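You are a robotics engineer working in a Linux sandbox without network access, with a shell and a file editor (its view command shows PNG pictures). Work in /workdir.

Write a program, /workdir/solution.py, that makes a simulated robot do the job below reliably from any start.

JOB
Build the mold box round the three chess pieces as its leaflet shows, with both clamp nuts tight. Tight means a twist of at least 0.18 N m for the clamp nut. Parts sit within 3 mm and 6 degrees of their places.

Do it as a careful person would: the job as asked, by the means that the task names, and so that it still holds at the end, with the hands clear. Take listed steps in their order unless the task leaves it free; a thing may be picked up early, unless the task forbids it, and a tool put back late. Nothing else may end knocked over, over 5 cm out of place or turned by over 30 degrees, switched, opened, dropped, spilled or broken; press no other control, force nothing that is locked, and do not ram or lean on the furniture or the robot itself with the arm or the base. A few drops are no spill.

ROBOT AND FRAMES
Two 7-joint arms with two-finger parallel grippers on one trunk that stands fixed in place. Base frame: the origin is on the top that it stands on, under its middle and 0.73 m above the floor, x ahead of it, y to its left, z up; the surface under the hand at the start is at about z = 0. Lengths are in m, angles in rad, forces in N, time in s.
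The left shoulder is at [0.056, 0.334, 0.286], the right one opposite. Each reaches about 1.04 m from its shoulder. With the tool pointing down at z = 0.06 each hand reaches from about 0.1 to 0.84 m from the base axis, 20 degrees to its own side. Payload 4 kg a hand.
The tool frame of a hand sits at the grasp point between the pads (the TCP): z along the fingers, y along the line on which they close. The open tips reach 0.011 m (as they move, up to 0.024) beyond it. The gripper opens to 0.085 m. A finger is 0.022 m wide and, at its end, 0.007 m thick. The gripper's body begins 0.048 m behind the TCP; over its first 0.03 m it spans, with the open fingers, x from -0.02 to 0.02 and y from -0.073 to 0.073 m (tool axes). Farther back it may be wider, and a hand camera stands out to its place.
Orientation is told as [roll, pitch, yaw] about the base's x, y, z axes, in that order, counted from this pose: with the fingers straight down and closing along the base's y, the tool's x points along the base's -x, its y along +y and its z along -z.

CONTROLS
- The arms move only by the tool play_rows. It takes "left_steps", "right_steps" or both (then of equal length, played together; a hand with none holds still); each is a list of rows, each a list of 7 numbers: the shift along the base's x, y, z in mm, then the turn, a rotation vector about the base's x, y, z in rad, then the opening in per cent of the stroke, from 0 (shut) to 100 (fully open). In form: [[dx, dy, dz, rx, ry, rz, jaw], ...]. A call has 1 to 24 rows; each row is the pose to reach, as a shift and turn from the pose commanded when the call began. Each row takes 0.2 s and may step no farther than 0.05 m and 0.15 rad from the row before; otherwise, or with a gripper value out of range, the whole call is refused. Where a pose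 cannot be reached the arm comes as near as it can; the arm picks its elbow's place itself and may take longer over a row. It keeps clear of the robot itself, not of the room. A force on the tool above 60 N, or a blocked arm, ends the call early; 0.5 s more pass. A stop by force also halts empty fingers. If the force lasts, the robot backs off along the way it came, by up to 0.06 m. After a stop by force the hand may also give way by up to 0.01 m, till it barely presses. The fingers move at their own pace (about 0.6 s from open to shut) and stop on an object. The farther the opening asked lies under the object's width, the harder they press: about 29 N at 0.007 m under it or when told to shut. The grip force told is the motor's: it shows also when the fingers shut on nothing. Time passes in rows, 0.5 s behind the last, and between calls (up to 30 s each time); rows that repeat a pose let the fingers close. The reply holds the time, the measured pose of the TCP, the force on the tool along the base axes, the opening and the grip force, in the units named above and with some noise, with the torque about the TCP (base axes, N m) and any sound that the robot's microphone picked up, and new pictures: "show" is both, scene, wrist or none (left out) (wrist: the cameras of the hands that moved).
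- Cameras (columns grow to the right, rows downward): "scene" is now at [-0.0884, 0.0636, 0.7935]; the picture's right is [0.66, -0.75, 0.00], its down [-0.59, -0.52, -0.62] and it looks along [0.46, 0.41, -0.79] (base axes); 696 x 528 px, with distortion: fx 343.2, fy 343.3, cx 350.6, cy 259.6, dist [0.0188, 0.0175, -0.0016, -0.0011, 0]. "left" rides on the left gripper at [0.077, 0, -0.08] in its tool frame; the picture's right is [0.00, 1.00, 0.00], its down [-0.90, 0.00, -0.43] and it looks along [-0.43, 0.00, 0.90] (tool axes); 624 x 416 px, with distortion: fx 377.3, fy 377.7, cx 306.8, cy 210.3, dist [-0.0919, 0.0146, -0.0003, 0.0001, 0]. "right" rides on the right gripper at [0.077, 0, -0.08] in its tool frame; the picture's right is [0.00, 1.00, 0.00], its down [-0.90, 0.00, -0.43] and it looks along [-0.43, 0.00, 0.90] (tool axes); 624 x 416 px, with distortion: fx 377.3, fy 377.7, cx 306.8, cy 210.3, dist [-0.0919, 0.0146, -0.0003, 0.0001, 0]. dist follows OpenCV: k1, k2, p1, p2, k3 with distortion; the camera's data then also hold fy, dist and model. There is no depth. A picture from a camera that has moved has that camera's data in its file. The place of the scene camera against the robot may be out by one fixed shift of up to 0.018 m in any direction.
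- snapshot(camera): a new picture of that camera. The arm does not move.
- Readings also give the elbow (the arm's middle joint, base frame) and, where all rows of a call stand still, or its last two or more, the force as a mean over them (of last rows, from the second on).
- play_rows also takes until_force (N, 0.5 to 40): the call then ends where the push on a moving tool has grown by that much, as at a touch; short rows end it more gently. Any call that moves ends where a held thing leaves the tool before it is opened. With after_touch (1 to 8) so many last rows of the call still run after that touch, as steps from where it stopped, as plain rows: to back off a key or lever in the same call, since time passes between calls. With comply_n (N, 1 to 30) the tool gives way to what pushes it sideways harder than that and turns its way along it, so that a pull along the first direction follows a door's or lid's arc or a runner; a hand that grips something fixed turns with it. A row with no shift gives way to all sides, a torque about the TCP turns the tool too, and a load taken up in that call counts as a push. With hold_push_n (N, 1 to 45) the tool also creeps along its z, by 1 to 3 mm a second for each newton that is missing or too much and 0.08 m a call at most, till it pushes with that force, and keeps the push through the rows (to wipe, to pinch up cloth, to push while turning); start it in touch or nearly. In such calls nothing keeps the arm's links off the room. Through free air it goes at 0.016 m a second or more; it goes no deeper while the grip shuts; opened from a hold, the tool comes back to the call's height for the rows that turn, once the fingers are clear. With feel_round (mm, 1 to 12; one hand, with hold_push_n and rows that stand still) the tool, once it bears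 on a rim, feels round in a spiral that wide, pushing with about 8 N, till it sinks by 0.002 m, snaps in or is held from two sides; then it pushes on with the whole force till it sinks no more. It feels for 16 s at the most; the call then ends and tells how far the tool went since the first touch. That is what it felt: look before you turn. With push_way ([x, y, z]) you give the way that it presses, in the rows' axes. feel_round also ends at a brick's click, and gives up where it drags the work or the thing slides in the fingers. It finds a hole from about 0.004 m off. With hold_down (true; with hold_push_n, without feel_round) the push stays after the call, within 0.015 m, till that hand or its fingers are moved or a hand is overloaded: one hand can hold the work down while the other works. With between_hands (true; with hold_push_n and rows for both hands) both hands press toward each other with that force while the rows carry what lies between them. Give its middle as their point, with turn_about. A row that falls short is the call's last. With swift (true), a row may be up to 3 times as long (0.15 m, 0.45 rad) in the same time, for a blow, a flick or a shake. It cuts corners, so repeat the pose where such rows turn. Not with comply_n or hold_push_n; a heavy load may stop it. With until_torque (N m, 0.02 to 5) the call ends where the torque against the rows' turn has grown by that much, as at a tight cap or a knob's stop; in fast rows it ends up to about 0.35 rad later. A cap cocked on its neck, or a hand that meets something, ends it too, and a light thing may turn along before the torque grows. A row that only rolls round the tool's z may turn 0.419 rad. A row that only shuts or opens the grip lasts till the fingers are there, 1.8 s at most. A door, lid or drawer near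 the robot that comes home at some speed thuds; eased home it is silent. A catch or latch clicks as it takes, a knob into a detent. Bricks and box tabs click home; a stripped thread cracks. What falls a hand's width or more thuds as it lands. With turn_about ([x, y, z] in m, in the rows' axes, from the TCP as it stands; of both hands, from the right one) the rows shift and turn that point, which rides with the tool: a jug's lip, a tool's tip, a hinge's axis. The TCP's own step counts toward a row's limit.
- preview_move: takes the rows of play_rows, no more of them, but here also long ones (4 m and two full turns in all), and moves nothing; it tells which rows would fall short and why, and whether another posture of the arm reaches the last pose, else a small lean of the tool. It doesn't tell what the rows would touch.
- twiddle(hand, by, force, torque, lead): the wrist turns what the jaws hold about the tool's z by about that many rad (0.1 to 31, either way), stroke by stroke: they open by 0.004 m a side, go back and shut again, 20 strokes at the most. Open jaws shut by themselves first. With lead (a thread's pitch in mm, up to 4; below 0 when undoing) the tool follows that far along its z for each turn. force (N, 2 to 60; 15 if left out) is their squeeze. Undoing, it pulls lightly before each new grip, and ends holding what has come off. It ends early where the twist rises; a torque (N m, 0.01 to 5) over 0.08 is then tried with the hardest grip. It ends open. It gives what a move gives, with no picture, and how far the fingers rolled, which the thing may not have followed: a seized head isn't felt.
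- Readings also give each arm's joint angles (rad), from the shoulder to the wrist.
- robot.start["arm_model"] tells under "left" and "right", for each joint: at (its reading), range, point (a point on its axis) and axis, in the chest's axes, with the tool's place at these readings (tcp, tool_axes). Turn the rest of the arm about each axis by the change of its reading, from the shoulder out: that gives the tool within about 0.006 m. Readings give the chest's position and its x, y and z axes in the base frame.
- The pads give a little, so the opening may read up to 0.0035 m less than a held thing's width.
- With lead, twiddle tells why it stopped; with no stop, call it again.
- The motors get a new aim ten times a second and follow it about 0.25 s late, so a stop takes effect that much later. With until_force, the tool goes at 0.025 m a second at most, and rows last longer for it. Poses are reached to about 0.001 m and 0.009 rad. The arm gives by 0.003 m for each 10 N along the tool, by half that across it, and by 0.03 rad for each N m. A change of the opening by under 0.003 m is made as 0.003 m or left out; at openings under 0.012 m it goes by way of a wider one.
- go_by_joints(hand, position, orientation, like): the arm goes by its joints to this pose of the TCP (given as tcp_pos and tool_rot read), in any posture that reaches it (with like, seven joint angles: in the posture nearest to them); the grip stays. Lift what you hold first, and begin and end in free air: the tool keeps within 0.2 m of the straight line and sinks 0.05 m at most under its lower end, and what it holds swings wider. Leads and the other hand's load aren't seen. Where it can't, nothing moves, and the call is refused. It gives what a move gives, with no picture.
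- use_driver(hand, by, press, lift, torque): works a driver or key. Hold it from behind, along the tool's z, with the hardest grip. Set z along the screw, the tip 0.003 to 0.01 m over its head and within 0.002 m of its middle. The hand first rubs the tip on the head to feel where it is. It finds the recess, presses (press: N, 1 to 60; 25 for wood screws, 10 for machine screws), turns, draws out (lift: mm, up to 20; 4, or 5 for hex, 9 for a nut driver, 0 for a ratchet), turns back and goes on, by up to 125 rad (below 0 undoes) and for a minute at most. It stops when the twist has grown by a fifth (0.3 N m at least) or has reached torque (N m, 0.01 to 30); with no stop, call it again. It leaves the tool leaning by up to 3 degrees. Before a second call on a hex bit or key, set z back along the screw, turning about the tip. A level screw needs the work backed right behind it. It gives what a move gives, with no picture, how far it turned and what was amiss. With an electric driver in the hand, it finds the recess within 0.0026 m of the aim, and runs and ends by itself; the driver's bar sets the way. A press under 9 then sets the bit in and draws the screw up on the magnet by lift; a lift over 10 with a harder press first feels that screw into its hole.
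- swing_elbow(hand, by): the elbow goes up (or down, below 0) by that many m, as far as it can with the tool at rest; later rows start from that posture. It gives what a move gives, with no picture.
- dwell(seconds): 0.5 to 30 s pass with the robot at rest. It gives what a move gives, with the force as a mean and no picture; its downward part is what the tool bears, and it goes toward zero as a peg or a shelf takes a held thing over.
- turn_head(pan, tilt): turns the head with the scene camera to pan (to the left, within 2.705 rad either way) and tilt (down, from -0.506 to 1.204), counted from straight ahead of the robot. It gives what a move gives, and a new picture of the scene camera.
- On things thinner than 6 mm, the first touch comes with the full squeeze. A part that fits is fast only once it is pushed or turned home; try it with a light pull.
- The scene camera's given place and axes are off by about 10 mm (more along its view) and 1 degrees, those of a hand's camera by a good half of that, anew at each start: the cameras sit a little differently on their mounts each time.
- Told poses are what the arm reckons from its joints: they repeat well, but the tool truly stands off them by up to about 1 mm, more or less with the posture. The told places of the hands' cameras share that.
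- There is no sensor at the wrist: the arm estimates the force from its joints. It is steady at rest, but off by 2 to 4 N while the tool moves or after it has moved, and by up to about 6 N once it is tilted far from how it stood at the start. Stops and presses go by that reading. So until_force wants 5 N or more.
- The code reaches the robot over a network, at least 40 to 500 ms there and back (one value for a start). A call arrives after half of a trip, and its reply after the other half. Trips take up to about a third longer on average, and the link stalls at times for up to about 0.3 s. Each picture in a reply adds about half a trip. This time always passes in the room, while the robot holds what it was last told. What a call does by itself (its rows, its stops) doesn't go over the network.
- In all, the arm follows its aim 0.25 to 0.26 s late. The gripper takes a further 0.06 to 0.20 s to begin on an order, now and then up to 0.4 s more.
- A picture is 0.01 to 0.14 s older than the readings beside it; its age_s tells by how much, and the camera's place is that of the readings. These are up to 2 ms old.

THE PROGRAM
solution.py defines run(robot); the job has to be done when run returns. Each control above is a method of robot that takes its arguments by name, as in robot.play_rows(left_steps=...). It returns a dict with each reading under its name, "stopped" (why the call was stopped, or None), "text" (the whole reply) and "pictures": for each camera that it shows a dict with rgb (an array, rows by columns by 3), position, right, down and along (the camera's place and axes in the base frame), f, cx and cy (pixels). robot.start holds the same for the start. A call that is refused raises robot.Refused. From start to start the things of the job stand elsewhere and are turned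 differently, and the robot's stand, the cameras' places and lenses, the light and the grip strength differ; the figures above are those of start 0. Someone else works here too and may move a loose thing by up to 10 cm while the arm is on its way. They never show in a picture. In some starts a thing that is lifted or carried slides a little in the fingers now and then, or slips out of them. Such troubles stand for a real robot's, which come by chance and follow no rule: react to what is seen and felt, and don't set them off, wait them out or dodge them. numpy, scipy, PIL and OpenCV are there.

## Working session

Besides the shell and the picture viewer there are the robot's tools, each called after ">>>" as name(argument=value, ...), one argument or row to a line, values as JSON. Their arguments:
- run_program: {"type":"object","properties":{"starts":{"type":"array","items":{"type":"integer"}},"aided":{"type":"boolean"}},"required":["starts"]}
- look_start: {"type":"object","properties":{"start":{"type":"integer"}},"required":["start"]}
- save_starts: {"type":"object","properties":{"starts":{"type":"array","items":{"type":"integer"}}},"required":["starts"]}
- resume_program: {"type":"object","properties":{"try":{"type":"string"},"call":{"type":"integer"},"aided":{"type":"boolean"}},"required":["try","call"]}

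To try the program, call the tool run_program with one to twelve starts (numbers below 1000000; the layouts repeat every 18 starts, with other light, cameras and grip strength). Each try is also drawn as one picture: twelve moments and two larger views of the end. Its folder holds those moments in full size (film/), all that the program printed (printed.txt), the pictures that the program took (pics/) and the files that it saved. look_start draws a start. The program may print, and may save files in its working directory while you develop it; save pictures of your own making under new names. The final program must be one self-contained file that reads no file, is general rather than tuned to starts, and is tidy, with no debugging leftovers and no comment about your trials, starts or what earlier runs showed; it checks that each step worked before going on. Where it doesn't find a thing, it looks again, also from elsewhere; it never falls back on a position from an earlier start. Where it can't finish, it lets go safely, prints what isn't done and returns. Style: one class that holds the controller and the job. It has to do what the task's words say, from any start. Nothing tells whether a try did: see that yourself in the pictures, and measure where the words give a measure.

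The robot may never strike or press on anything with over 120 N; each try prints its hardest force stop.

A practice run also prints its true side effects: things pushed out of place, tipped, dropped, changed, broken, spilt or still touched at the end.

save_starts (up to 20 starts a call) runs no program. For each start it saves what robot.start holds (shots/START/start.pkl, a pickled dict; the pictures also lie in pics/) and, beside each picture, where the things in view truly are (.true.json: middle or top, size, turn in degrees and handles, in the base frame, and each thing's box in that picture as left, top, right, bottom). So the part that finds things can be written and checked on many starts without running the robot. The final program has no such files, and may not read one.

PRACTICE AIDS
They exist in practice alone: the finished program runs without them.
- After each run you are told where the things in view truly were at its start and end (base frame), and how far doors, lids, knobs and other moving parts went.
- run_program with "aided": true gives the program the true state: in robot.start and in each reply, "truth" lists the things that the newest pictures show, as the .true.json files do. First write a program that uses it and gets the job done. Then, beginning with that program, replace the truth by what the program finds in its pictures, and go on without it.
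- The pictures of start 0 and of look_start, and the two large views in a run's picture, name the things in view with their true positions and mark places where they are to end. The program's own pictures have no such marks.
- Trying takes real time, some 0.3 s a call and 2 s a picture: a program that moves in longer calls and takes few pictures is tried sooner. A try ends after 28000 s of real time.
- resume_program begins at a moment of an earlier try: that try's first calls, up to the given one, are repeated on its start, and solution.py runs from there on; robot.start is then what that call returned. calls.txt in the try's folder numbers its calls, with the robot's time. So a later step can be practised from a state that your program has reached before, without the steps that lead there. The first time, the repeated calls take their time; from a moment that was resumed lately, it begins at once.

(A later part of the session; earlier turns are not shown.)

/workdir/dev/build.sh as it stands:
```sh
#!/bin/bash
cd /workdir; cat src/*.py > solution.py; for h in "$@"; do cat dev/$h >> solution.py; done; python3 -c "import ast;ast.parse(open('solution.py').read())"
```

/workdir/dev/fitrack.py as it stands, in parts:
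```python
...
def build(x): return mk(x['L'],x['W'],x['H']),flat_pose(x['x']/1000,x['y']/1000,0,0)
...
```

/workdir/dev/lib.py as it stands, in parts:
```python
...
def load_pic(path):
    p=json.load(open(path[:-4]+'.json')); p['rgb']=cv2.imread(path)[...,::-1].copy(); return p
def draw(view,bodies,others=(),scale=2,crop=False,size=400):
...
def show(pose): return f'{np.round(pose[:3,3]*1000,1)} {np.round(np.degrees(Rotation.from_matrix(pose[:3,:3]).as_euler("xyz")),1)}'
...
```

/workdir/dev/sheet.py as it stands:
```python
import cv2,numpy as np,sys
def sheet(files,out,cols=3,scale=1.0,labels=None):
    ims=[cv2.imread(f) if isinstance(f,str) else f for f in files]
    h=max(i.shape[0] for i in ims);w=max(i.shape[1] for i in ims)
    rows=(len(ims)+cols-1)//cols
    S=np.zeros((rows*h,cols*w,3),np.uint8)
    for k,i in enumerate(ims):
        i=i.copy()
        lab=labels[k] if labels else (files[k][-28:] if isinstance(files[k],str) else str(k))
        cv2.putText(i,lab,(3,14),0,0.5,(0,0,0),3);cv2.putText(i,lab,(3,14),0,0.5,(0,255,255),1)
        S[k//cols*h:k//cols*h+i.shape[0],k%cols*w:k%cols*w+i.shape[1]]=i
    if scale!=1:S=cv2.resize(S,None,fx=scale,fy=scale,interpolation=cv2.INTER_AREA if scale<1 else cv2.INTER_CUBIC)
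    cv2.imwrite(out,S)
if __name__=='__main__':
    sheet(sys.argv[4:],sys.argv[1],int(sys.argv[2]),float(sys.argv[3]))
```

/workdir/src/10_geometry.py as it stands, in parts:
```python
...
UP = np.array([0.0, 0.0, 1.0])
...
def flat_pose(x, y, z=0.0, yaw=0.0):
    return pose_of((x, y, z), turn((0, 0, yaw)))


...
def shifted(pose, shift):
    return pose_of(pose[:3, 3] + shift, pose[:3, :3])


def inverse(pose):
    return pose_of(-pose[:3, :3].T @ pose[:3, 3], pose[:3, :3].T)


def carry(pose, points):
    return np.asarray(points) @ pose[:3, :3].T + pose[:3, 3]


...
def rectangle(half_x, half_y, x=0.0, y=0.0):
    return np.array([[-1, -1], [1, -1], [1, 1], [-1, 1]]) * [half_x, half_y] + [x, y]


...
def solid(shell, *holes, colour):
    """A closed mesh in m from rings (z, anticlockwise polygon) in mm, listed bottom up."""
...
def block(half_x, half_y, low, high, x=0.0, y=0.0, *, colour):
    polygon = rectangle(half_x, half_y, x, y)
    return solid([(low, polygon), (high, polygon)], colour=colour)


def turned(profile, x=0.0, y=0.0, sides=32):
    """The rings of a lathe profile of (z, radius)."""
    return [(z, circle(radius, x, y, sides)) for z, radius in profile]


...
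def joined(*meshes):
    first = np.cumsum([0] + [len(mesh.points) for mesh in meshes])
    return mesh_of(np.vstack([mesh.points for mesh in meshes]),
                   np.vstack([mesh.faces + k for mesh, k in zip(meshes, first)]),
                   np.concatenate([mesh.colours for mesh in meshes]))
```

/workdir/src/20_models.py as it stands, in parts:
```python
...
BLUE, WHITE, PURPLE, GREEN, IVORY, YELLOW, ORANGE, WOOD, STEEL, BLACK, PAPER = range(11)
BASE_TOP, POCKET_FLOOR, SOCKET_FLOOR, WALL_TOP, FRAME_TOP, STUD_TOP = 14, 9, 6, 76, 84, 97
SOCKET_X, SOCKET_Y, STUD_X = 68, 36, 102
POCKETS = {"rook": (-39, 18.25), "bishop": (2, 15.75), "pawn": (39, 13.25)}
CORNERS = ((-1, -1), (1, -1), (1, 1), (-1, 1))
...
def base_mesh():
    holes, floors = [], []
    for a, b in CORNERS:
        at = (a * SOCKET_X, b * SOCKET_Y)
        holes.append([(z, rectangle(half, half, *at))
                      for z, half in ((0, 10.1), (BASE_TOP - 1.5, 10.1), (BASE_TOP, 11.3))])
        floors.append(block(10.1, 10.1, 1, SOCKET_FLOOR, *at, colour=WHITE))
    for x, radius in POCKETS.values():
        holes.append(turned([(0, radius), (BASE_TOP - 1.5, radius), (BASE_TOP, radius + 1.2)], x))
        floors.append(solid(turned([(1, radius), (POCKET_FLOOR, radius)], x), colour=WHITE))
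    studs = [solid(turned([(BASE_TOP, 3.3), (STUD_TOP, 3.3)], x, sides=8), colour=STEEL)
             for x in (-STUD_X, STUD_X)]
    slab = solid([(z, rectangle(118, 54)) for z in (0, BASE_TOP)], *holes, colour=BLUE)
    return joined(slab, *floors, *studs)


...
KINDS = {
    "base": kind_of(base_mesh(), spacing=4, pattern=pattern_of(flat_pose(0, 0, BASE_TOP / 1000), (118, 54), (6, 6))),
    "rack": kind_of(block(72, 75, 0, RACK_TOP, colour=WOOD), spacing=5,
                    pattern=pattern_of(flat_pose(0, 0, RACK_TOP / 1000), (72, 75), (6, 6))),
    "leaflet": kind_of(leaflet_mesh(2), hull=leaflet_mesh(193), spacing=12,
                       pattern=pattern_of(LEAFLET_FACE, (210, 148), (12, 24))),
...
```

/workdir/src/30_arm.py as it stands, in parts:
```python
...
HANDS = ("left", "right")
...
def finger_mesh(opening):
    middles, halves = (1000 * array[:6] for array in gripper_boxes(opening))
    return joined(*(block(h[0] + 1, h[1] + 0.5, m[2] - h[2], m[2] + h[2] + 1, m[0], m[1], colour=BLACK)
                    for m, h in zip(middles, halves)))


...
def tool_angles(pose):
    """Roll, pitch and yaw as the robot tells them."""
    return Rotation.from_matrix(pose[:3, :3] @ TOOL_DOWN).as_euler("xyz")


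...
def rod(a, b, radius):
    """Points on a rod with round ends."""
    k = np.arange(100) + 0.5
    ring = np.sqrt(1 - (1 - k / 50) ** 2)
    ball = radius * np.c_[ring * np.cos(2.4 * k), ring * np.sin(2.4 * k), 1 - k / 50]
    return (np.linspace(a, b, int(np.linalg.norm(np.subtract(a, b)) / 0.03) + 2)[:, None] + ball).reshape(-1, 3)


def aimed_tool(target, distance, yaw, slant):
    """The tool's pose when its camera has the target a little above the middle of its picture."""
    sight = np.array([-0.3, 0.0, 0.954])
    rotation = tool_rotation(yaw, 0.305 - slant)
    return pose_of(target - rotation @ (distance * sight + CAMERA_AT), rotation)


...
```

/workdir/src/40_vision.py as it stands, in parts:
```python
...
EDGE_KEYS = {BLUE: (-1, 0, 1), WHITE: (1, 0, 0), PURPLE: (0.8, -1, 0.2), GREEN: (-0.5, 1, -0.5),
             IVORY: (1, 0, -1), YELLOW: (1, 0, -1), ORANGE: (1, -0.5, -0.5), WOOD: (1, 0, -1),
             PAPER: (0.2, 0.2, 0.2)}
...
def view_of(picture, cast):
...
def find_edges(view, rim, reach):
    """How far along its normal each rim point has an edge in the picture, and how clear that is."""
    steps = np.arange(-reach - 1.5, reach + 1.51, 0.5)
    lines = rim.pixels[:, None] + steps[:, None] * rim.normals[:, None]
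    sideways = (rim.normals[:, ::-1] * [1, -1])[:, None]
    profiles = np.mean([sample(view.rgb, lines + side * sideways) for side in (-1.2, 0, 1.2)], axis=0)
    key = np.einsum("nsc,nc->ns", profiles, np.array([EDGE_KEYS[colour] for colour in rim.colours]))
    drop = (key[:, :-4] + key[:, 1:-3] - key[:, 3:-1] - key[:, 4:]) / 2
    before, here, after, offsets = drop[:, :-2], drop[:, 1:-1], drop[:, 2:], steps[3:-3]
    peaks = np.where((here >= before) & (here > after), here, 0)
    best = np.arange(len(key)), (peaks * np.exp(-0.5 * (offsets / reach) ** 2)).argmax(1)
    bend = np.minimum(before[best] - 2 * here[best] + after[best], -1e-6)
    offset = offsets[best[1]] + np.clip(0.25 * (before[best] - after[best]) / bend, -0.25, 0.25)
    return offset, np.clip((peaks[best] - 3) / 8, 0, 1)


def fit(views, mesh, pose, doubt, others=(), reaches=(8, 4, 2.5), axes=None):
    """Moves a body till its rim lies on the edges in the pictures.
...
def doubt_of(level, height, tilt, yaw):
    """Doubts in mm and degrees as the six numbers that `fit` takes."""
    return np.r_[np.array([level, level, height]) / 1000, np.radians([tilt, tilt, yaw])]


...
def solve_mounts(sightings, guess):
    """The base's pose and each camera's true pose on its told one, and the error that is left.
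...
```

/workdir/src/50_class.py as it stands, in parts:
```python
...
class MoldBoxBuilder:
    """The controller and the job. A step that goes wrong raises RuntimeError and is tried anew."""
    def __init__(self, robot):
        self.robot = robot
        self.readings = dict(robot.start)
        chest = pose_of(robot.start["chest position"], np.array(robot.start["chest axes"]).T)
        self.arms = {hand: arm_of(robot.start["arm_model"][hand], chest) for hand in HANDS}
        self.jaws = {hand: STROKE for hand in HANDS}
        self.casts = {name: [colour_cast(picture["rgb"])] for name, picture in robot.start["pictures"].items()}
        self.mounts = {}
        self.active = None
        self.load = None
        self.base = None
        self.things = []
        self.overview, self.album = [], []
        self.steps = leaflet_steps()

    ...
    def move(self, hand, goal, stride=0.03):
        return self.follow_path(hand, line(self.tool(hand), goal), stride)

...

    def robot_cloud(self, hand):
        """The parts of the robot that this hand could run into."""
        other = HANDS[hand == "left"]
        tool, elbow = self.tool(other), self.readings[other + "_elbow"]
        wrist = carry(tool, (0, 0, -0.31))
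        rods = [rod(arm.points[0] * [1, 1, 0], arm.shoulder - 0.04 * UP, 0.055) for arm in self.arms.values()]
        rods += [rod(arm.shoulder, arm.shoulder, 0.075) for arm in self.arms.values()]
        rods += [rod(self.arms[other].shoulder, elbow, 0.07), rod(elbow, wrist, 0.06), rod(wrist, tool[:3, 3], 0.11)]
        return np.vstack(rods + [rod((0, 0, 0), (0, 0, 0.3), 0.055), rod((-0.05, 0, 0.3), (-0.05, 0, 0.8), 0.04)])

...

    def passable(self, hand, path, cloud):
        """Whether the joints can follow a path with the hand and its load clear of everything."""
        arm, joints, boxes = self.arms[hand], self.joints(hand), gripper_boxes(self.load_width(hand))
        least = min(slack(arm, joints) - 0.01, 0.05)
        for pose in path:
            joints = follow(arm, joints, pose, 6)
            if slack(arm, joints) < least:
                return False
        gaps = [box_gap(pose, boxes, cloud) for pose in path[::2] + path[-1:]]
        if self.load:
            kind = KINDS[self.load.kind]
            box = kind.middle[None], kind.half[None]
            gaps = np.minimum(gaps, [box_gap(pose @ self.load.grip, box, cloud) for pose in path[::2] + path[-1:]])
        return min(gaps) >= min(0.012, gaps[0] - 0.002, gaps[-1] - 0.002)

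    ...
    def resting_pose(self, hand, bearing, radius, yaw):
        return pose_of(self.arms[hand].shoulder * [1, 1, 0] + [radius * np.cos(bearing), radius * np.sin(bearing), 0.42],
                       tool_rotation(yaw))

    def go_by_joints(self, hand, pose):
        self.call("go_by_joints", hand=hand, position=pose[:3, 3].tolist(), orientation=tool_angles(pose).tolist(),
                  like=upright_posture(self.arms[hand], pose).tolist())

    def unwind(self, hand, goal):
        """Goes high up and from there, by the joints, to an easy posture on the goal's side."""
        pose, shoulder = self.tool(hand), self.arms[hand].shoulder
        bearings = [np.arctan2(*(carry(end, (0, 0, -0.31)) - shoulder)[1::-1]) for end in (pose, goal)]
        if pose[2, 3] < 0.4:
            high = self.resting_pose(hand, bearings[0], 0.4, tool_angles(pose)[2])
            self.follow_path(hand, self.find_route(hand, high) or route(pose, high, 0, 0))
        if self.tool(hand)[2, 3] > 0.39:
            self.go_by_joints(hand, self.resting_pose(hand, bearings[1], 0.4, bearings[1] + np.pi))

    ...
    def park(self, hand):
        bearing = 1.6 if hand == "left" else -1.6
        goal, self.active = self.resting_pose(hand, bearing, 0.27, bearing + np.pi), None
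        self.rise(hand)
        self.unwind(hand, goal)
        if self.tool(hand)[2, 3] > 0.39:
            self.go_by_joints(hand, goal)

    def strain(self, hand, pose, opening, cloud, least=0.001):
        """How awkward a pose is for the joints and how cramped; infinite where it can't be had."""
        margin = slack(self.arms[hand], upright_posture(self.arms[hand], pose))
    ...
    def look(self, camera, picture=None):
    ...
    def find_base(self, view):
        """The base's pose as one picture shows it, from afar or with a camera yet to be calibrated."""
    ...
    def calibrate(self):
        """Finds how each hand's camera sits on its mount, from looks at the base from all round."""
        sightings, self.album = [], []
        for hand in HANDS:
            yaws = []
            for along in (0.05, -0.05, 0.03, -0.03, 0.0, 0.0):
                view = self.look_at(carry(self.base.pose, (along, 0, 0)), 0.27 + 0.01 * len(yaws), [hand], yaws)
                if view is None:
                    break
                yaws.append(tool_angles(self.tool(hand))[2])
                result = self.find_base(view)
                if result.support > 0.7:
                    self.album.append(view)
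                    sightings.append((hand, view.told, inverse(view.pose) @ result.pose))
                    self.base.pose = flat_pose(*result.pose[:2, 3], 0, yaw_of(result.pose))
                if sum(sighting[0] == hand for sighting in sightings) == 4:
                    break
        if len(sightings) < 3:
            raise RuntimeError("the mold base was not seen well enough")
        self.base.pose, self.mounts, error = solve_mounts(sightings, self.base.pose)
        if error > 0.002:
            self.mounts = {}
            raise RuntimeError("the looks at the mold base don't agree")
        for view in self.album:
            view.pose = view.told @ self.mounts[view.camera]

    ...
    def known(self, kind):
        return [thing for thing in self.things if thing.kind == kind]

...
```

>>> run_program(
  starts=[7],
  aided=true,
)

```text
start 7: the program ran to its end; ended at 111 s after 38 calls; force stops 0; side effects: none; picture: runs/005_start7/film.png
truly, at the start (base frame, m): mold base middle [0.378, 0.015, 0.049], turned -100.0 degrees; resin rook middle [0.155, -0.151, 0.025], turned 108.0 degrees; resin bishop middle [0.418, -0.313, 0.028], turned 27.0 degrees; resin pawn middle [0.356, -0.145, 0.022], turned 154.0 degrees; corner post middle [0.305, -0.14, 0.035], turned -131.0 degrees; corner post middle [0.195, -0.235, 0.035], turned -8.0 degrees; corner post middle [0.218, -0.114, 0.035], turned 91.0 degrees; corner post middle [0.282, -0.24, 0.035], turned 35.0 degrees; long wall middle [0.375, 0.325, 0.035], turned 0.0 degrees; long wall middle [0.375, 0.245, 0.035], turned 0.0 degrees; short wall middle [0.375, 0.285, 0.035], turned 0.0 degrees; short wall middle [0.375, 0.205, 0.035], turned 0.0 degrees; top frame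 middle [0.23, 0.03, 0.016], turned -90.0 degrees; clamp nut middle [0.106, -0.015, 0.007], turned -118.0 degrees; clamp nut middle [0.235, 0.293, 0.007], turned 151.0 degrees; leaflet middle [0.593, 0.002, 0.133], turned -88.0 degrees
truly, at the end (base frame, m): mold base middle [0.378, 0.015, 0.049], turned -100.0 degrees; resin rook middle [0.155, -0.151, 0.025], turned 108.0 degrees; resin bishop middle [0.418, -0.313, 0.028], turned 27.0 degrees; resin pawn middle [0.356, -0.145, 0.022], turned 154.0 degrees; corner post middle [0.305, -0.14, 0.035], turned -131.0 degrees; corner post middle [0.195, -0.235, 0.035], turned -8.0 degrees; corner post middle [0.218, -0.114, 0.035], turned 91.0 degrees; corner post middle [0.282, -0.24, 0.035], turned 35.0 degrees; long wall middle [0.375, 0.325, 0.035], turned 0.0 degrees; long wall middle [0.375, 0.245, 0.035], turned 0.0 degrees; short wall middle [0.375, 0.285, 0.035], turned 0.0 degrees; short wall middle [0.375, 0.205, 0.035], turned 0.0 degrees; top frame middle [0.23, 0.03, 0.016], turned -90.0 degrees; clamp nut middle [0.106, -0.015, 0.007], turned -118.0 degrees; clamp nut middle [0.235, 0.293, 0.007], turned 151.0 degrees; leaflet middle [0.593, 0.002, 0.133], turned -88.0 degrees
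[  2 t10 c0] unwind left [-1.593  0.222  0.024  1.244 -0.007  1.679  0.017]
[  5 t21 c0] unwind right [-1.541  0.216  0.091  1.25  -0.021  1.674  0.03 ]
[ 12 t43 c6] travel left [0.41  0.093 0.171] [-0.    0.3   0.94] J [ 0.1   0.51 -0.4   1.76 -0.13  0.97  1.82]
[ 13 t43 c6] find_base left [383.9  13.8  12.6] [   0.3    0.4 -100.5] 1.0 389 0.15
[ 16 t52 c6] travel left [0.351 0.037 0.181] [ 0.    0.31 -2.6 ] J [ 1.36  0.4   0.46  1.89  0.16  0.86 -1.57]
[ 17 t52 c7] find_base left [372.3  19.1  13.1] [  -0.4   -0.3 -100.5] 0.99 480 0.15
[ 18 t55 c7] travel left [0.327 0.019 0.191] [0.   0.3  2.51] J [ 1.01  0.21  0.1   2.1   0.12  0.54 -0.38]
[ 19 t55 c7] find_base left [379.   21.6  12.8] [  -0.4    0.1 -100.5] 1.0 472 0.15
[ 21 t62 c7] travel left [0.392 0.002 0.201] [ 0.    0.31 -1.42] J [ 1.03  0.65  0.28  1.34  0.01  1.41 -2.52]
[ 22 t62 c7] find_base left [372.2  11.8  13. ] [   0.1   -0.3 -100.5] 1.0 493 0.13
[ 24 t75 c8] unwind left [-1.571  0.222  0.052  1.244 -0.009  1.681  0.021]
[ 27 t85 c8] travel right [ 0.445 -0.174  0.145] [ 0.    0.91 -1.03] J [-0.17  0.83 -0.11  1.6  -0.63  1.37  2.53]
[ 28 t85 c8] find_base right [368.5  25.6  -5.3] [   0.1    0.8 -100.4] 0.82 436 0.59
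[ 30 t93 c8] travel right [0.329 0.067 0.181] [ 0.    0.3  -2.99] J [ 1.4   0.44  0.37  1.82  0.14  0.74 -1.03]
[ 31 t93 c8] find_base right [382.7  15.3  -8.6] [   0.2    0.7 -100.1] 0.99 477 0.2
[ 33 t99 c8] travel right [0.37  0.035 0.191] [0.   0.31 1.72] J [ 1.23  0.68  0.41  1.35 -0.02  1.35 -2.28]
[ 34 t99 c9] find_base right [378.4   9.2  -8.3] [   0.3   -0.3 -100.1] 1.0 490 0.19
[ 37 t111 c9] travel right [0.433 0.046 0.201] [-0.    0.3   0.15] J [ 0.57  0.82 -0.3   1.03  0.04  1.56  2.49]
[ 38 t111 c9] find_base right [372.   13.4  -8. ] [  -0.3   -0.4 -100.1] 1.0 487 0.2
Traceback (most recent call last):
  File "solution.py", line 1462, in run
    try: _S.job.run()
         ~~~~~~~~~~^^
  File "solution.py", line 1381, in run
    self.get_bearings()
    ~~~~~~~~~~~~~~~~~^^
  File "solution.py", line 1434, in new
    t = _time.process_time(); r = old(self, *a, **k); _S.cpu += _time.process_time() - _time.process_time()
                                  ~~~^^^^^^^^^^^^^^^
  File "solution.py", line 1084, in get_bearings
    self.calibrate()
    ~~~~~~~~~~~~~~^^
  File "solution.py", line 1065, in calibrate
    raise RuntimeError("the looks at the mold base don't agree")
RuntimeError: the looks at the mold base don't agree
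[ 38 t111 c9] end
```

```bash
cd /workdir && wc -l src/*.py && ls runs/005_start7/pics | head -40 && cat runs/005_start7/calls.txt | sed -n 22,30p && cat >> dev/lib.py <<'EOF'
def load_looks(run):
    """views with the job's state at each look of a run"""
    out=[]; f=open(f'/workdir/runs/{run}/looks.pkl','rb')
    pics=sorted(glob.glob(f'/workdir/runs/{run}/pics/*.png'))
    pics=[p for p in pics if not p.split('/')[-1].startswith('000_')]
    while True:
        try: out.append(pickle.load(f))
        except EOFError: break
    for s,p in zip(out,pics): s['file']=p
    return out
def view_at(s):
    v=view_of(load_pic(s['file']),s['cast']); v.pose=s['pose']; v.camera=s['camera']
    assert np.abs(v.told-s['told']).max()<1e-3
    if s['camera'] in HANDS: v.fingers=[(finger_mesh(s['width']),s['tool'])]
    return v
def job_at(s,start=7):
    J=MoldBoxBuilder(SimpleNamespace(start=pickle.load(open(f'/workdir/shots/{start%18}/start.pkl','rb'))))
    J.things=[SimpleNamespace(**t) for t in s['things']]; J.base=(J.known('base')+[None])[0]
    if s['camera'] in HANDS:
        h=s['camera']; J.active=h; J.load=s['load'] and SimpleNamespace(**s['load'])
        J.readings[h+'_tcp_pos']=s['tool'][:3,3]; J.readings[h+'_tool_rot']=tool_angles(s['tool']); J.readings[h+'_gripper_width']=s['width']
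    return J
EOF
cd dev && cat > t6.py <<'EOF'
from lib import *
L=load_looks('005_start7'); sight=[]; ims=[]
for s in L[3:]:
    v=view_at(s); J=job_at(s); r=J.find_base(v); sight.append((v.camera,v.told,inverse(v.pose)@r.pose)); print(s['n'],show(r.pose),r.support,r.miss)
    if s['n'] in (28,31): ims.append(draw(v,[(KINDS['base'].mesh,r.pose)],scale=1.4))
b,m,e=solve_mounts(sight,flat_pose(.378,.015,0,np.radians(-100)))
print(show(b),{h:show(x) for h,x in m.items()},e)
for h,t,s in sight: print(h,show(t@m[h]@s))
sheet(ims,'../v/a.png',2)
EOF
python t6.py
```

```text
   16 src/00_head.py
  116 src/10_geometry.py
  157 src/20_models.py
  179 src/30_arm.py
  328 src/40_vision.py
  595 src/50_class.py
 1391 total
000_left.json
000_left.png
000_right.json
000_right.png
000_scene.json
000_scene.png
009_scene.json
009_scene.png
010_scene.json
010_scene.png
011_scene.json
011_scene.png
017_left.json
017_left.png
022_left.json
022_left.png
025_left.json
025_left.png
029_left.json
029_left.png
037_right.json
037_right.png
041_right.json
041_right.png
045_right.json
045_right.png
051_right.json
051_right.png
22 62.3 s snapshot
23 65.6 s play_rows
24 74.9 s go_by_joints
25 76.6 s go_by_joints
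26 80.8 s play_rows
27 84.8 s play_rows
28 84.8 s snapshot
29 90.8 s play_rows
30 93.3 s swing_elbow
13 [383.9  13.8  12.6] [   0.3    0.4 -100.5] 1.0 0.14506583853810667
17 [372.3  19.1  13.1] [  -0.4   -0.3 -100.5] 0.99375 0.15371575739526877
19 [379.   21.6  12.8] [  -0.4    0.1 -100.5] 1.0 0.14614726715983914
22 [372.2  11.8  13. ] [   0.1   -0.3 -100.5] 1.0 0.13415219031701597
28 [368.5  25.6  -5.3] [   0.1    0.8 -100.4] 0.8211009174311926 0.5853820209621365
31 [382.7  15.3  -8.6] [   0.2    0.7 -100.1] 0.9874213836477987 0.20027627231303957
34 [378.4   9.2  -8.3] [   0.3   -0.3 -100.1] 1.0 0.18815324647632284
38 [372.   13.4  -8. ] [  -0.3   -0.4 -100.1] 1.0 0.19826135085259358
[376.9  15.3   0. ] [   0.     0.  -101.1] {'left': '[ 6.1 -2.4 12.6] [ 0.4 -0.1  0.6]', 'right': '[-1.7  5.2 -8.5] [-0.4  0.3  0.9]'} 0.0029816472463611637
left [377.2  15.6   0.1] [   0.1    0.1 -101.1]
left [376.9  15.3   0.1] [  -0.2   -0.  -101.1]
left [377.7  15.2  -0. ] [  -0.1    0.  -101.1]
left [377.4  15.1  -0. ] [  -0.     0.  -101.1]
right [375.3  17.1  -1.6] [   0.2    0.4 -101.4]
right [376.   14.    0.9] [   0.     0.2 -101. ]
right [377.4  14.9   0.9] [  -0.2   -0.1 -101. ]
right [377.4  15.    0.8] [  -0.1    0.1 -101. ]
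```

View /workdir/v/a.png

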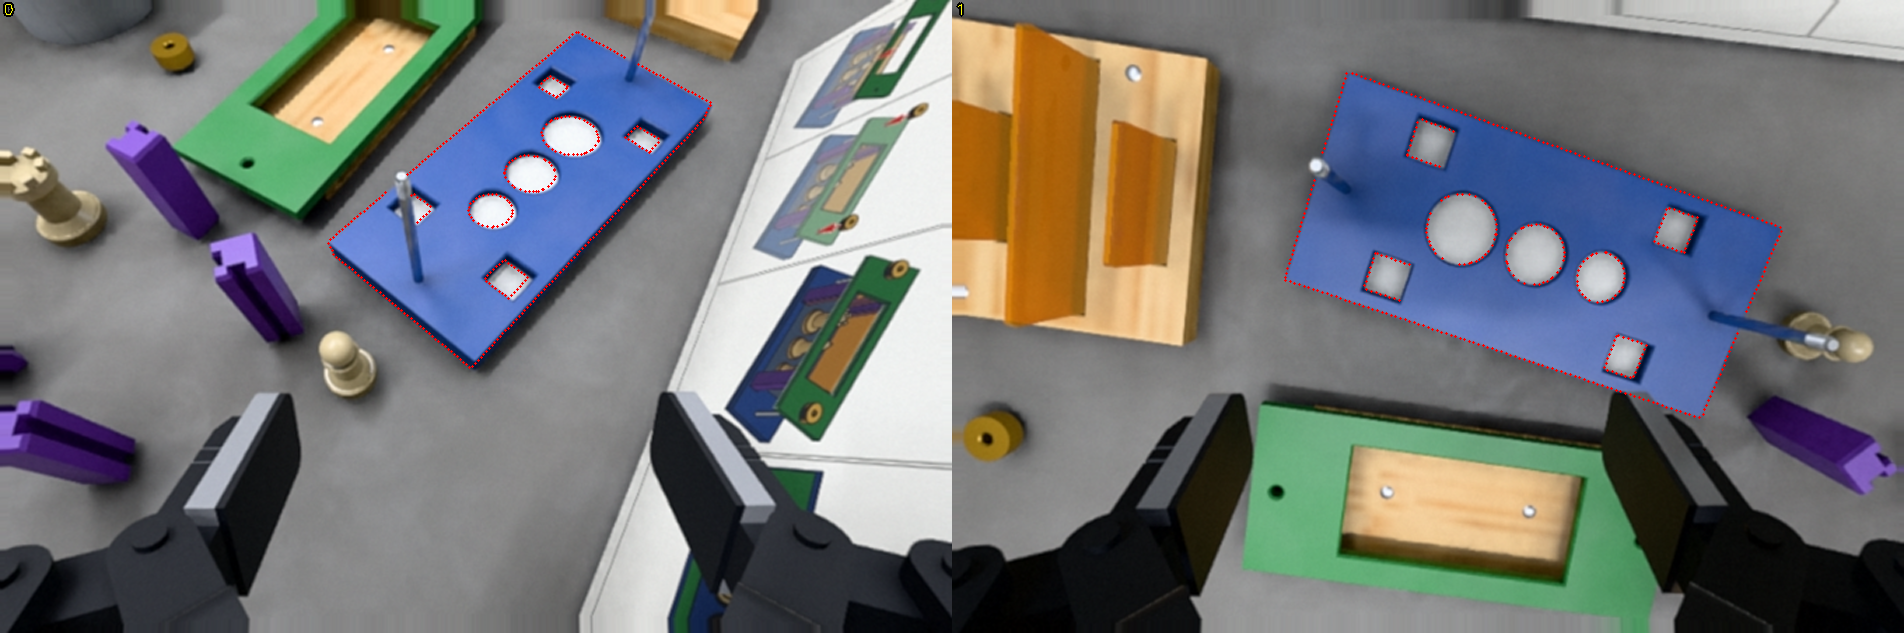

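```bash
cd /workdir/dev && cat > t7.py <<'EOF'
from lib import *
from scipy.optimize import minimize
def mesh(top,sf,pf,half,ch,cd,dr):
    holes, floors = [], []
    for a, b in CORNERS:
        at = (a * SOCKET_X, b * SOCKET_Y)
        holes.append([(z, rectangle(h, h, *at)) for z, h in ((0, half), (top - cd, half), (top, half+ch))])
        floors.append(block(half, half, 1, sf, *at, colour=WHITE))
    for x, radius in POCKETS.values():
        radius+=dr
        holes.append(turned([(0, radius), (top - cd, radius), (top, radius + ch)], x))
        floors.append(solid(turned([(1, radius), (pf, radius)], x), colour=WHITE))
    studs = [solid(turned([(top, 3.3), (STUD_TOP, 3.3)], x, sides=8), colour=STEEL) for x in (-STUD_X, STUD_X)]
    return joined(solid([(z, rectangle(118, 54)) for z in (0, top)], *holes, colour=BLUE), *floors, *studs)
V=[]
L=load_looks('005_start7')
for s in L[3:]:
    if s['n'] in (13,28,31):
        v=view_at(s); V.append((v,job_at(s).find_base(v).pose))
log=pickle.load(open('../runs/004_start7/geo.pkl','rb')); J=job_at(L[3])
for k in (3,5,7):
    J.readings.update(log[k]); v=J.look('left',log[k]['pictures']['left']); r=J.find_base(v); print(k,r.support,r.miss); V.append((v,r.pose))
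def cost(x,verbose=False):
    m=mesh(*x); c=[fit([v],m,p,doubt_of(5,5,2,2),(),(4,2.5,2.5)).miss for v,p in V]
    if verbose: print(np.round(c,3))
    return np.mean(c)
x=np.array([14,6,9,10.1,1.2,1.5,0.]); st=np.array([1,1,1,.15,.3,.5,.15]); best=cost(x,True)
for it in range(5):
    for k in range(7):
        for d in (1,-1):
            y=x.copy(); y[k]+=d*st[k]; c=cost(y)
            if c<best: best,x=c,y; break
    print(x,best); st*=0.8
cost(x,True)
v,p=V[1]; m=mesh(*x); p=fit([v],m,p,doubt_of(5,5,2,2),(),(4,2.5,2.5)).pose
cv2.imwrite('../v/a.png',draw(v,[(m,p)],crop=True,size=1300))
EOF
timeout 550 python t7.py
```

```text
3 1.0 0.12517629599433783
5 0.30601092896174864 1.4163315979815363
7 0.37659574468085105 1.3062036345259207
[0.146 0.584 0.202 0.126 1.418 1.26 ]
[14.   6.   9.  10.1  0.9  2.   0. ] 0.6091820094950694
[14.   6.   9.  10.1  0.9  2.4  0. ] 0.6079680214479798
[14.   6.   9.  10.1  0.9  2.4  0. ] 0.6079680214479798
[14.      6.      9.     10.1768  0.9     2.4     0.0768] 0.6039306314945984
[14.      6.      9.     10.1768  0.9     2.4     0.0768] 0.6039306314945984
[0.119 0.568 0.159 0.105 1.413 1.258]
```

View /workdir/v/a.png

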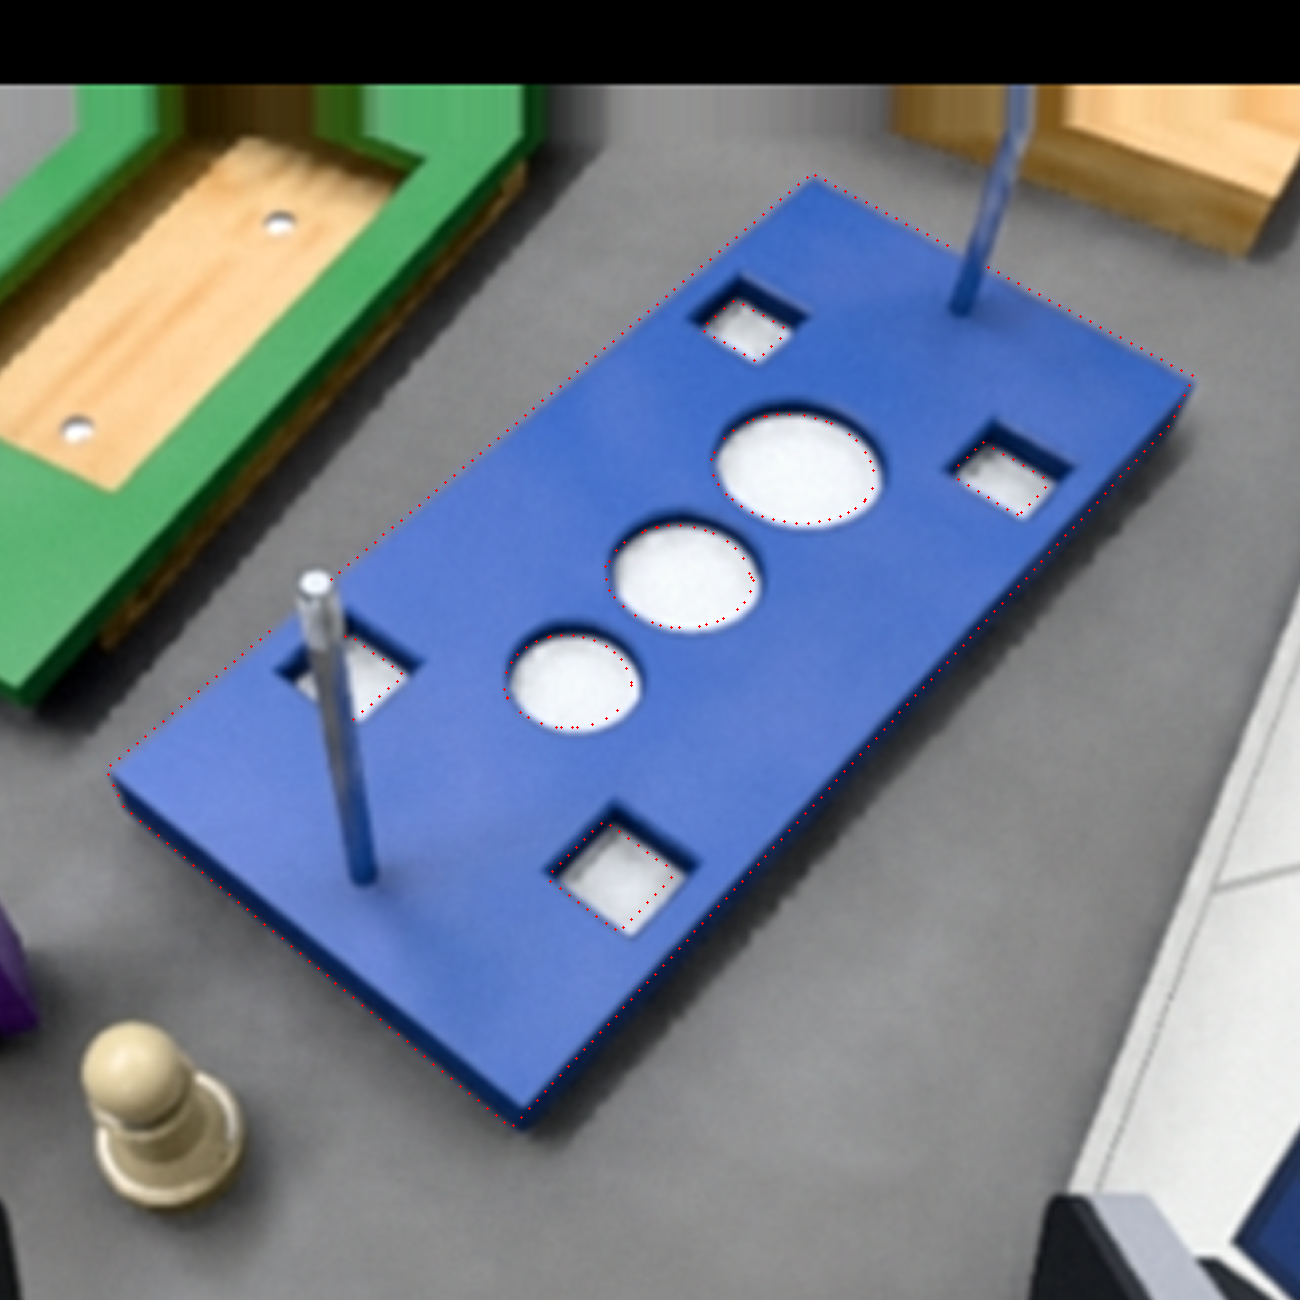

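```bash
cd /workdir && python - <<'EOF'
p='src/40_vision.py'; s=open(p).read()
old=s[s.index('    key = np.einsum("nsc,nc->ns"'):s.index('    before, here, after, offsets')]
new='''    profiles = (profiles[:, 1:] + profiles[:, :-1]) / 2
    key = np.einsum("nsc,nc->ns", profiles, np.array([EDGE_KEYS[colour] for colour in rim.colours]))
    light = np.where(rim.colours[:, None] == PAPER, 1, profiles.sum(2) + 1)
    # This is nought where only the shading changes.
    drop = (key[:, :-3] * light[:, 3:] - key[:, 3:] * light[:, :-3]) / light.mean(1, keepdims=True)
'''
s=s.replace(old,new)
open(p,'w').write(s)
EOF
cd dev && python t6.py && sed -i 's/for k in (3,5,7):/for k in (3,):/' t7.py && timeout 500 python t7.py
```

```text
13 [383.9  13.8  13.1] [   0.2    0.4 -100.5] 1.0 0.18890393047944992
17 [372.4  19.1  13.7] [  -0.5   -0.2 -100.5] 0.9916317991631799 0.20209738918999923
19 [379.   21.6  13.3] [  -0.5    0.  -100.5] 1.0 0.1688343721620971
22 [372.3  11.8  13.5] [   0.    -0.1 -100.5] 1.0 0.1917030113526293
28 [370.8  23.2  -2.1] [ -0.6  -0.2 -99.7] 0.9742388758782201 0.27903666867652627
31 [382.7  15.3  -8. ] [   0.     0.9 -100.1] 0.9833679833679834 0.2466195798605226
34 [378.5   9.2  -7.5] [   0.1   -0.5 -100.1] 1.0 0.2532006220732546
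38 [372.   13.4  -7.3] [  -0.5   -0.1 -100.2] 0.9793388429752066 0.3150821946612927
[377.4  15.1   0. ] [   0.     0.  -100.5] {'left': '[ 6.1 -3.  13.1] [ 0.3 -0.  -0. ]', 'right': '[-2.3  4.6 -6.9] [-0.4  0.5  0.4]'} 0.001329669714063068
left [377.7  15.4  -0. ] [   0.1    0.1 -100.5]
left [377.6  15.3   0.1] [  -0.3    0.  -100.5]
left [377.6  15.3  -0.1] [  -0.2   -0.  -100.5]
left [377.8  15.2   0. ] [  -0.1    0.1 -100.5]
right [376.5  15.5   0.5] [  -0.1   -0.4 -100.2]
right [376.6  14.2   0. ] [  -0.2    0.3 -100.5]
right [377.3  14.9   0.1] [  -0.5   -0.2 -100.5]
right [377.6  14.7  -0.1] [  -0.2    0.5 -100.5]
3 1.0 0.20778267065852185
[0.188 0.279 0.249 0.208]
[13.    6.    9.   10.25  1.2   2.    0.15] 0.18297198951096344
[13.    6.    9.   10.25  0.96  2.4   0.15] 0.18081191797707147
[13.     6.     9.    10.25   0.768  2.72   0.15 ] 0.1778519910844372
[13.      6.      9.     10.3268  0.6144  2.976   0.15  ] 0.17256956908787466
[13.      6.      9.     10.2654  0.6144  3.1808  0.15  ] 0.16857950891482013
[0.15  0.229 0.169 0.126]
```

```bash
cd /workdir && python - <<'EOF'
p='src/20_models.py'; s=open(p).read()
s=s.replace('((0, 10.1), (BASE_TOP - 1.5, 10.1), (BASE_TOP, 11.3))','((0, 10.25), (BASE_TOP - 2, 10.25), (BASE_TOP, 11.1))').replace('block(10.1, 10.1, 1,','block(10.25, 10.25, 1,')
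s=s.replace('(BASE_TOP - 1.5, radius), (BASE_TOP, radius + 1.2)','(BASE_TOP - 2, radius), (BASE_TOP, radius + 0.85)')
s=s.replace('(-39, 18.25), "bishop": (2, 15.75), "pawn": (39, 13.25)','(-39, 18.4), "bishop": (2, 15.9), "pawn": (39, 13.4)')
open(p,'w').write(s)
p='src/50_class.py'; s=open(p).read()
a=s.index('    def robot_cloud'); b=s.index('    def passable')
s=s[:a]+'''    def arm_cloud(self, hand):
        tool, elbow = self.tool(hand), self.readings[hand + "_elbow"]
        wrist = carry(tool, (0, 0, -0.31))
        return np.vstack([rod(self.arms[hand].shoulder, elbow, 0.07), rod(elbow, wrist, 0.06),
                          rod(wrist, carry(tool, (0, 0, -0.08)), 0.11)])

    def cloud(self, hand, without=(), above=-1.0):
        """Points on all that a hand could run into while the other one is parked."""
        points = np.vstack([carry(thing.pose, KINDS[thing.kind].cloud) for thing in self.things
                            if not any(thing is other for other in without)]
                           + [self.trunk, self.parked[HANDS[hand == "left"]]])
        return points[points[:, 2] > above]

'''+s[b:]
s=s.replace('''        self.jaws = {hand''','''        self.trunk = trunk_cloud(self.arms.values())
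        self.parked = {hand: self.arm_cloud(hand) for hand in HANDS}
        self.jaws = {hand''')
s=s.replace('''            self.go_by_joints(hand, goal)

''','''            self.go_by_joints(hand, goal)
        self.parked[hand] = self.arm_cloud(hand)

''')
s=s.replace('''        for hand in HANDS:
            self.park(hand)
        self.things, self.overview''','''        for hand in HANDS:
            self.move(hand, shifted(self.tool(hand), UP * (HIGH - self.tool(hand)[2, 3])))
            self.park(hand)
        self.things, self.overview''')
s=s.replace('radius * np.sin(bearing), 0.42]','radius * np.sin(bearing), HIGH]').replace('pose[2, 3] < 0.4:','pose[2, 3] < HIGH - 0.02:').replace('[2, 3] > 0.39','[2, 3] > HIGH - 0.03')
s=s.replace('LEANS =','HIGH = 0.42             # a height from which the arm may go by its joints, above the leaflets\nLEANS =')
open(p,'w').write(s)
p='src/30_arm.py'; s=open(p).read()
s=s.replace('''def aimed_tool''','''def trunk_cloud(arms):
    """Points on the trunk, the mast and the arms' columns."""
    return np.vstack([rod((0, 0, 0), (0, 0, 0.3), 0.055), rod((-0.05, 0, 0.3), (-0.05, 0, 0.8), 0.04)]
                     + [rod(arm.points[0] * [1, 1, 0], arm.shoulder - 0.04 * UP, 0.055) for arm in arms]
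                     + [rod(arm.shoulder, arm.shoulder, 0.075) for arm in arms])


def aimed_tool''')
open(p,'w').write(s)
EOF
dev/build.sh hook.py
```

```text
(no output)
```

>>> run_program(
  starts=[7],
  aided=true,
)

```text
start 7: the program ran to its end; ended at 672 s after 306 calls; force stops 0; side effects: none; picture: runs/006_start7/film.png
truly, at the start (base frame, m): mold base middle [0.378, 0.015, 0.049], turned -100.0 degrees; resin rook middle [0.155, -0.151, 0.025], turned 108.0 degrees; resin bishop middle [0.418, -0.313, 0.028], turned 27.0 degrees; resin pawn middle [0.356, -0.145, 0.022], turned 154.0 degrees; corner post middle [0.305, -0.14, 0.035], turned -131.0 degrees; corner post middle [0.195, -0.235, 0.035], turned -8.0 degrees; corner post middle [0.218, -0.114, 0.035], turned 91.0 degrees; corner post middle [0.282, -0.24, 0.035], turned 35.0 degrees; long wall middle [0.375, 0.325, 0.035], turned 0.0 degrees; long wall middle [0.375, 0.245, 0.035], turned 0.0 degrees; short wall middle [0.375, 0.285, 0.035], turned 0.0 degrees; short wall middle [0.375, 0.205, 0.035], turned 0.0 degrees; top frame middle [0.23, 0.03, 0.016], turned -90.0 degrees; clamp nut middle [0.106, -0.015, 0.007], turned -118.0 degrees; clamp nut middle [0.235, 0.293, 0.007], turned 151.0 degrees; leaflet middle [0.593, 0.002, 0.133], turned -88.0 degrees
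truly, at the end (base frame, m): mold base middle [0.378, 0.016, 0.049], turned -101.0 degrees; resin rook middle [0.385, 0.054, 0.036], turned 115.0 degrees; resin bishop middle [0.377, 0.014, 0.039], turned 32.0 degrees; resin pawn middle [0.37, -0.023, 0.033], turned 113.0 degrees; corner post middle [0.33, -0.044, 0.043], turned -12.0 degrees; corner post middle [0.355, 0.09, 0.043], turned -101.0 degrees; corner post middle [0.4, -0.058, 0.043], turned 80.0 degrees; corner post middle [0.425, 0.077, 0.043], turned 169.0 degrees; long wall middle [0.343, 0.023, 0.047], turned -100.0 degrees; long wall middle [0.412, 0.01, 0.047], turned -101.0 degrees; short wall middle [0.39, 0.083, 0.047], turned -11.0 degrees; top frame middle [0.378, 0.016, 0.082], turned -101.0 degrees; clamp nut middle [0.106, -0.015, 0.007], turned -118.0 degrees; clamp nut middle [0.235, 0.293, 0.007], turned 151.0 degrees; small thumb nut middle [0.321, -0.602, 0.084], turned -90.0 degrees; small thumb nut middle [0.278, -0.63, 0.084], turned -90.0 degrees
 2), array([0.23, 0.03]), array([0., 0.]))
[289 t633 c59] picked frame width 0.016 grip [ -0.3 -40.4  21.6] [179.9  -0.  179.8]
[290 t636 c59] travel left [0.338 0.023 0.134] [ 0.   -0.    1.38] J [ 0.78  0.47 -0.07  1.88  0.04  0.79  0.89]
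[291 t636 c59]   grip [ -0.6 -39.8  21.3] [179.9   0.1 180. ] 0.86 152 0.35 w 0.016 err [-0.6  0.2 -1.4] yaw -180 tilt 0
[291 t636 c59]   base [378.   17.8   0.4] [  -0.    -0.  -100.5] 0.82 77 0.43 err [-0.   2.8 -0.1] yaw -1 tilt 0
[293 t638 c59]   grip [ -0.3 -40.2  21.4] [179.7   0.6 180. ] 0.87 151 0.35 w 0.016 err [-0.3  0.4 -2. ] yaw 180 tilt 0
[293 t638 c59]   base [378.6  18.3   1.2] [   0.     0.  -100.5] 0.82 76 0.48 err [0.6 3.3 0.7] yaw -0 tilt 0
[295 t642 c59] inserted frame 0.0010481087213200964 [-0.6, -1.6, 2.5]
[298 t646 c60]   base [377.9  17.3   0.2] [  -0.    -0.  -100.7] 0.76 120 0.6 err [-0.1  1.3 -0.3] yaw 0 tilt 0
[298 t646 c60] filled [('top frame', array([ 1.3,  0.4, 82. ]), 0, [0.078, 0.086])]
[298 t646 c64] plan nut (np.float64(1.67), ('right', np.float64(0.0), 7), array([ 0.309, -0.701]), array([0.102, 0.   ]))
[301 t662 c64] unwind left [-1.573  0.216  0.051  1.251 -0.01   1.672  0.026]
[303 t666 c64] travel right [ 0.309 -0.701  0.139] [0.   0.   1.83] J [-1.1   0.52 -0.16  1.76  0.11  0.87 -0.43]
[304 t666 c65] measure nut False [ 309.1 -700.6   -0. ] [-0.  0. -0.] err [ 203.1 -685.6   -0. ] yaw 118 tilt 0
[304 t666 c68] plan nut (np.float64(1.39), ('right', np.float64(0.0), 8), array([ 0.313, -0.604]), array([0.102, 0.   ]))
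[305 t672 c68] travel right [ 0.313 -0.604  0.139] [-0.    0.    2.09] J [-1.    0.39 -0.24  2.    0.14  0.76 -0.37]
[306 t672 c68] measure nut False [ 313.3 -603.8   -0. ] [-0. -0.  0.] err [ 207.3 -588.8   -0. ] yaw 118 tilt 0
[306 t672 c70] plan nut None
Traceback (most recent call last):
  File "solution.py", line 1475, in run
    try: _S.job.run()
         ~~~~~~~~~~^^
  File "solution.py", line 1399, in run
    self.fill([seat for seat in free if seat.kind == free[0].kind])
    ~~~~~~~~~^^^^^^^^^^^^^^^^^^^^^^^^^^^^^^^^^^^^^^^^^^^^^^^^^^^^^^
  File "solution.py", line 1447, in new
    t = _time.process_time(); r = old(self, *a, **k); _S.cpu += _time.process_time() - _time.process_time()
                                  ~~~^^^^^^^^^^^^^^^
  File "solution.py", line 1375, in fill
    plan = self.approach(seats)
  File "solution.py", line 1299, in approach
    raise RuntimeError(f"no way to take the {name}")
RuntimeError: no way to take the nut
[306 t672 c70] end
```

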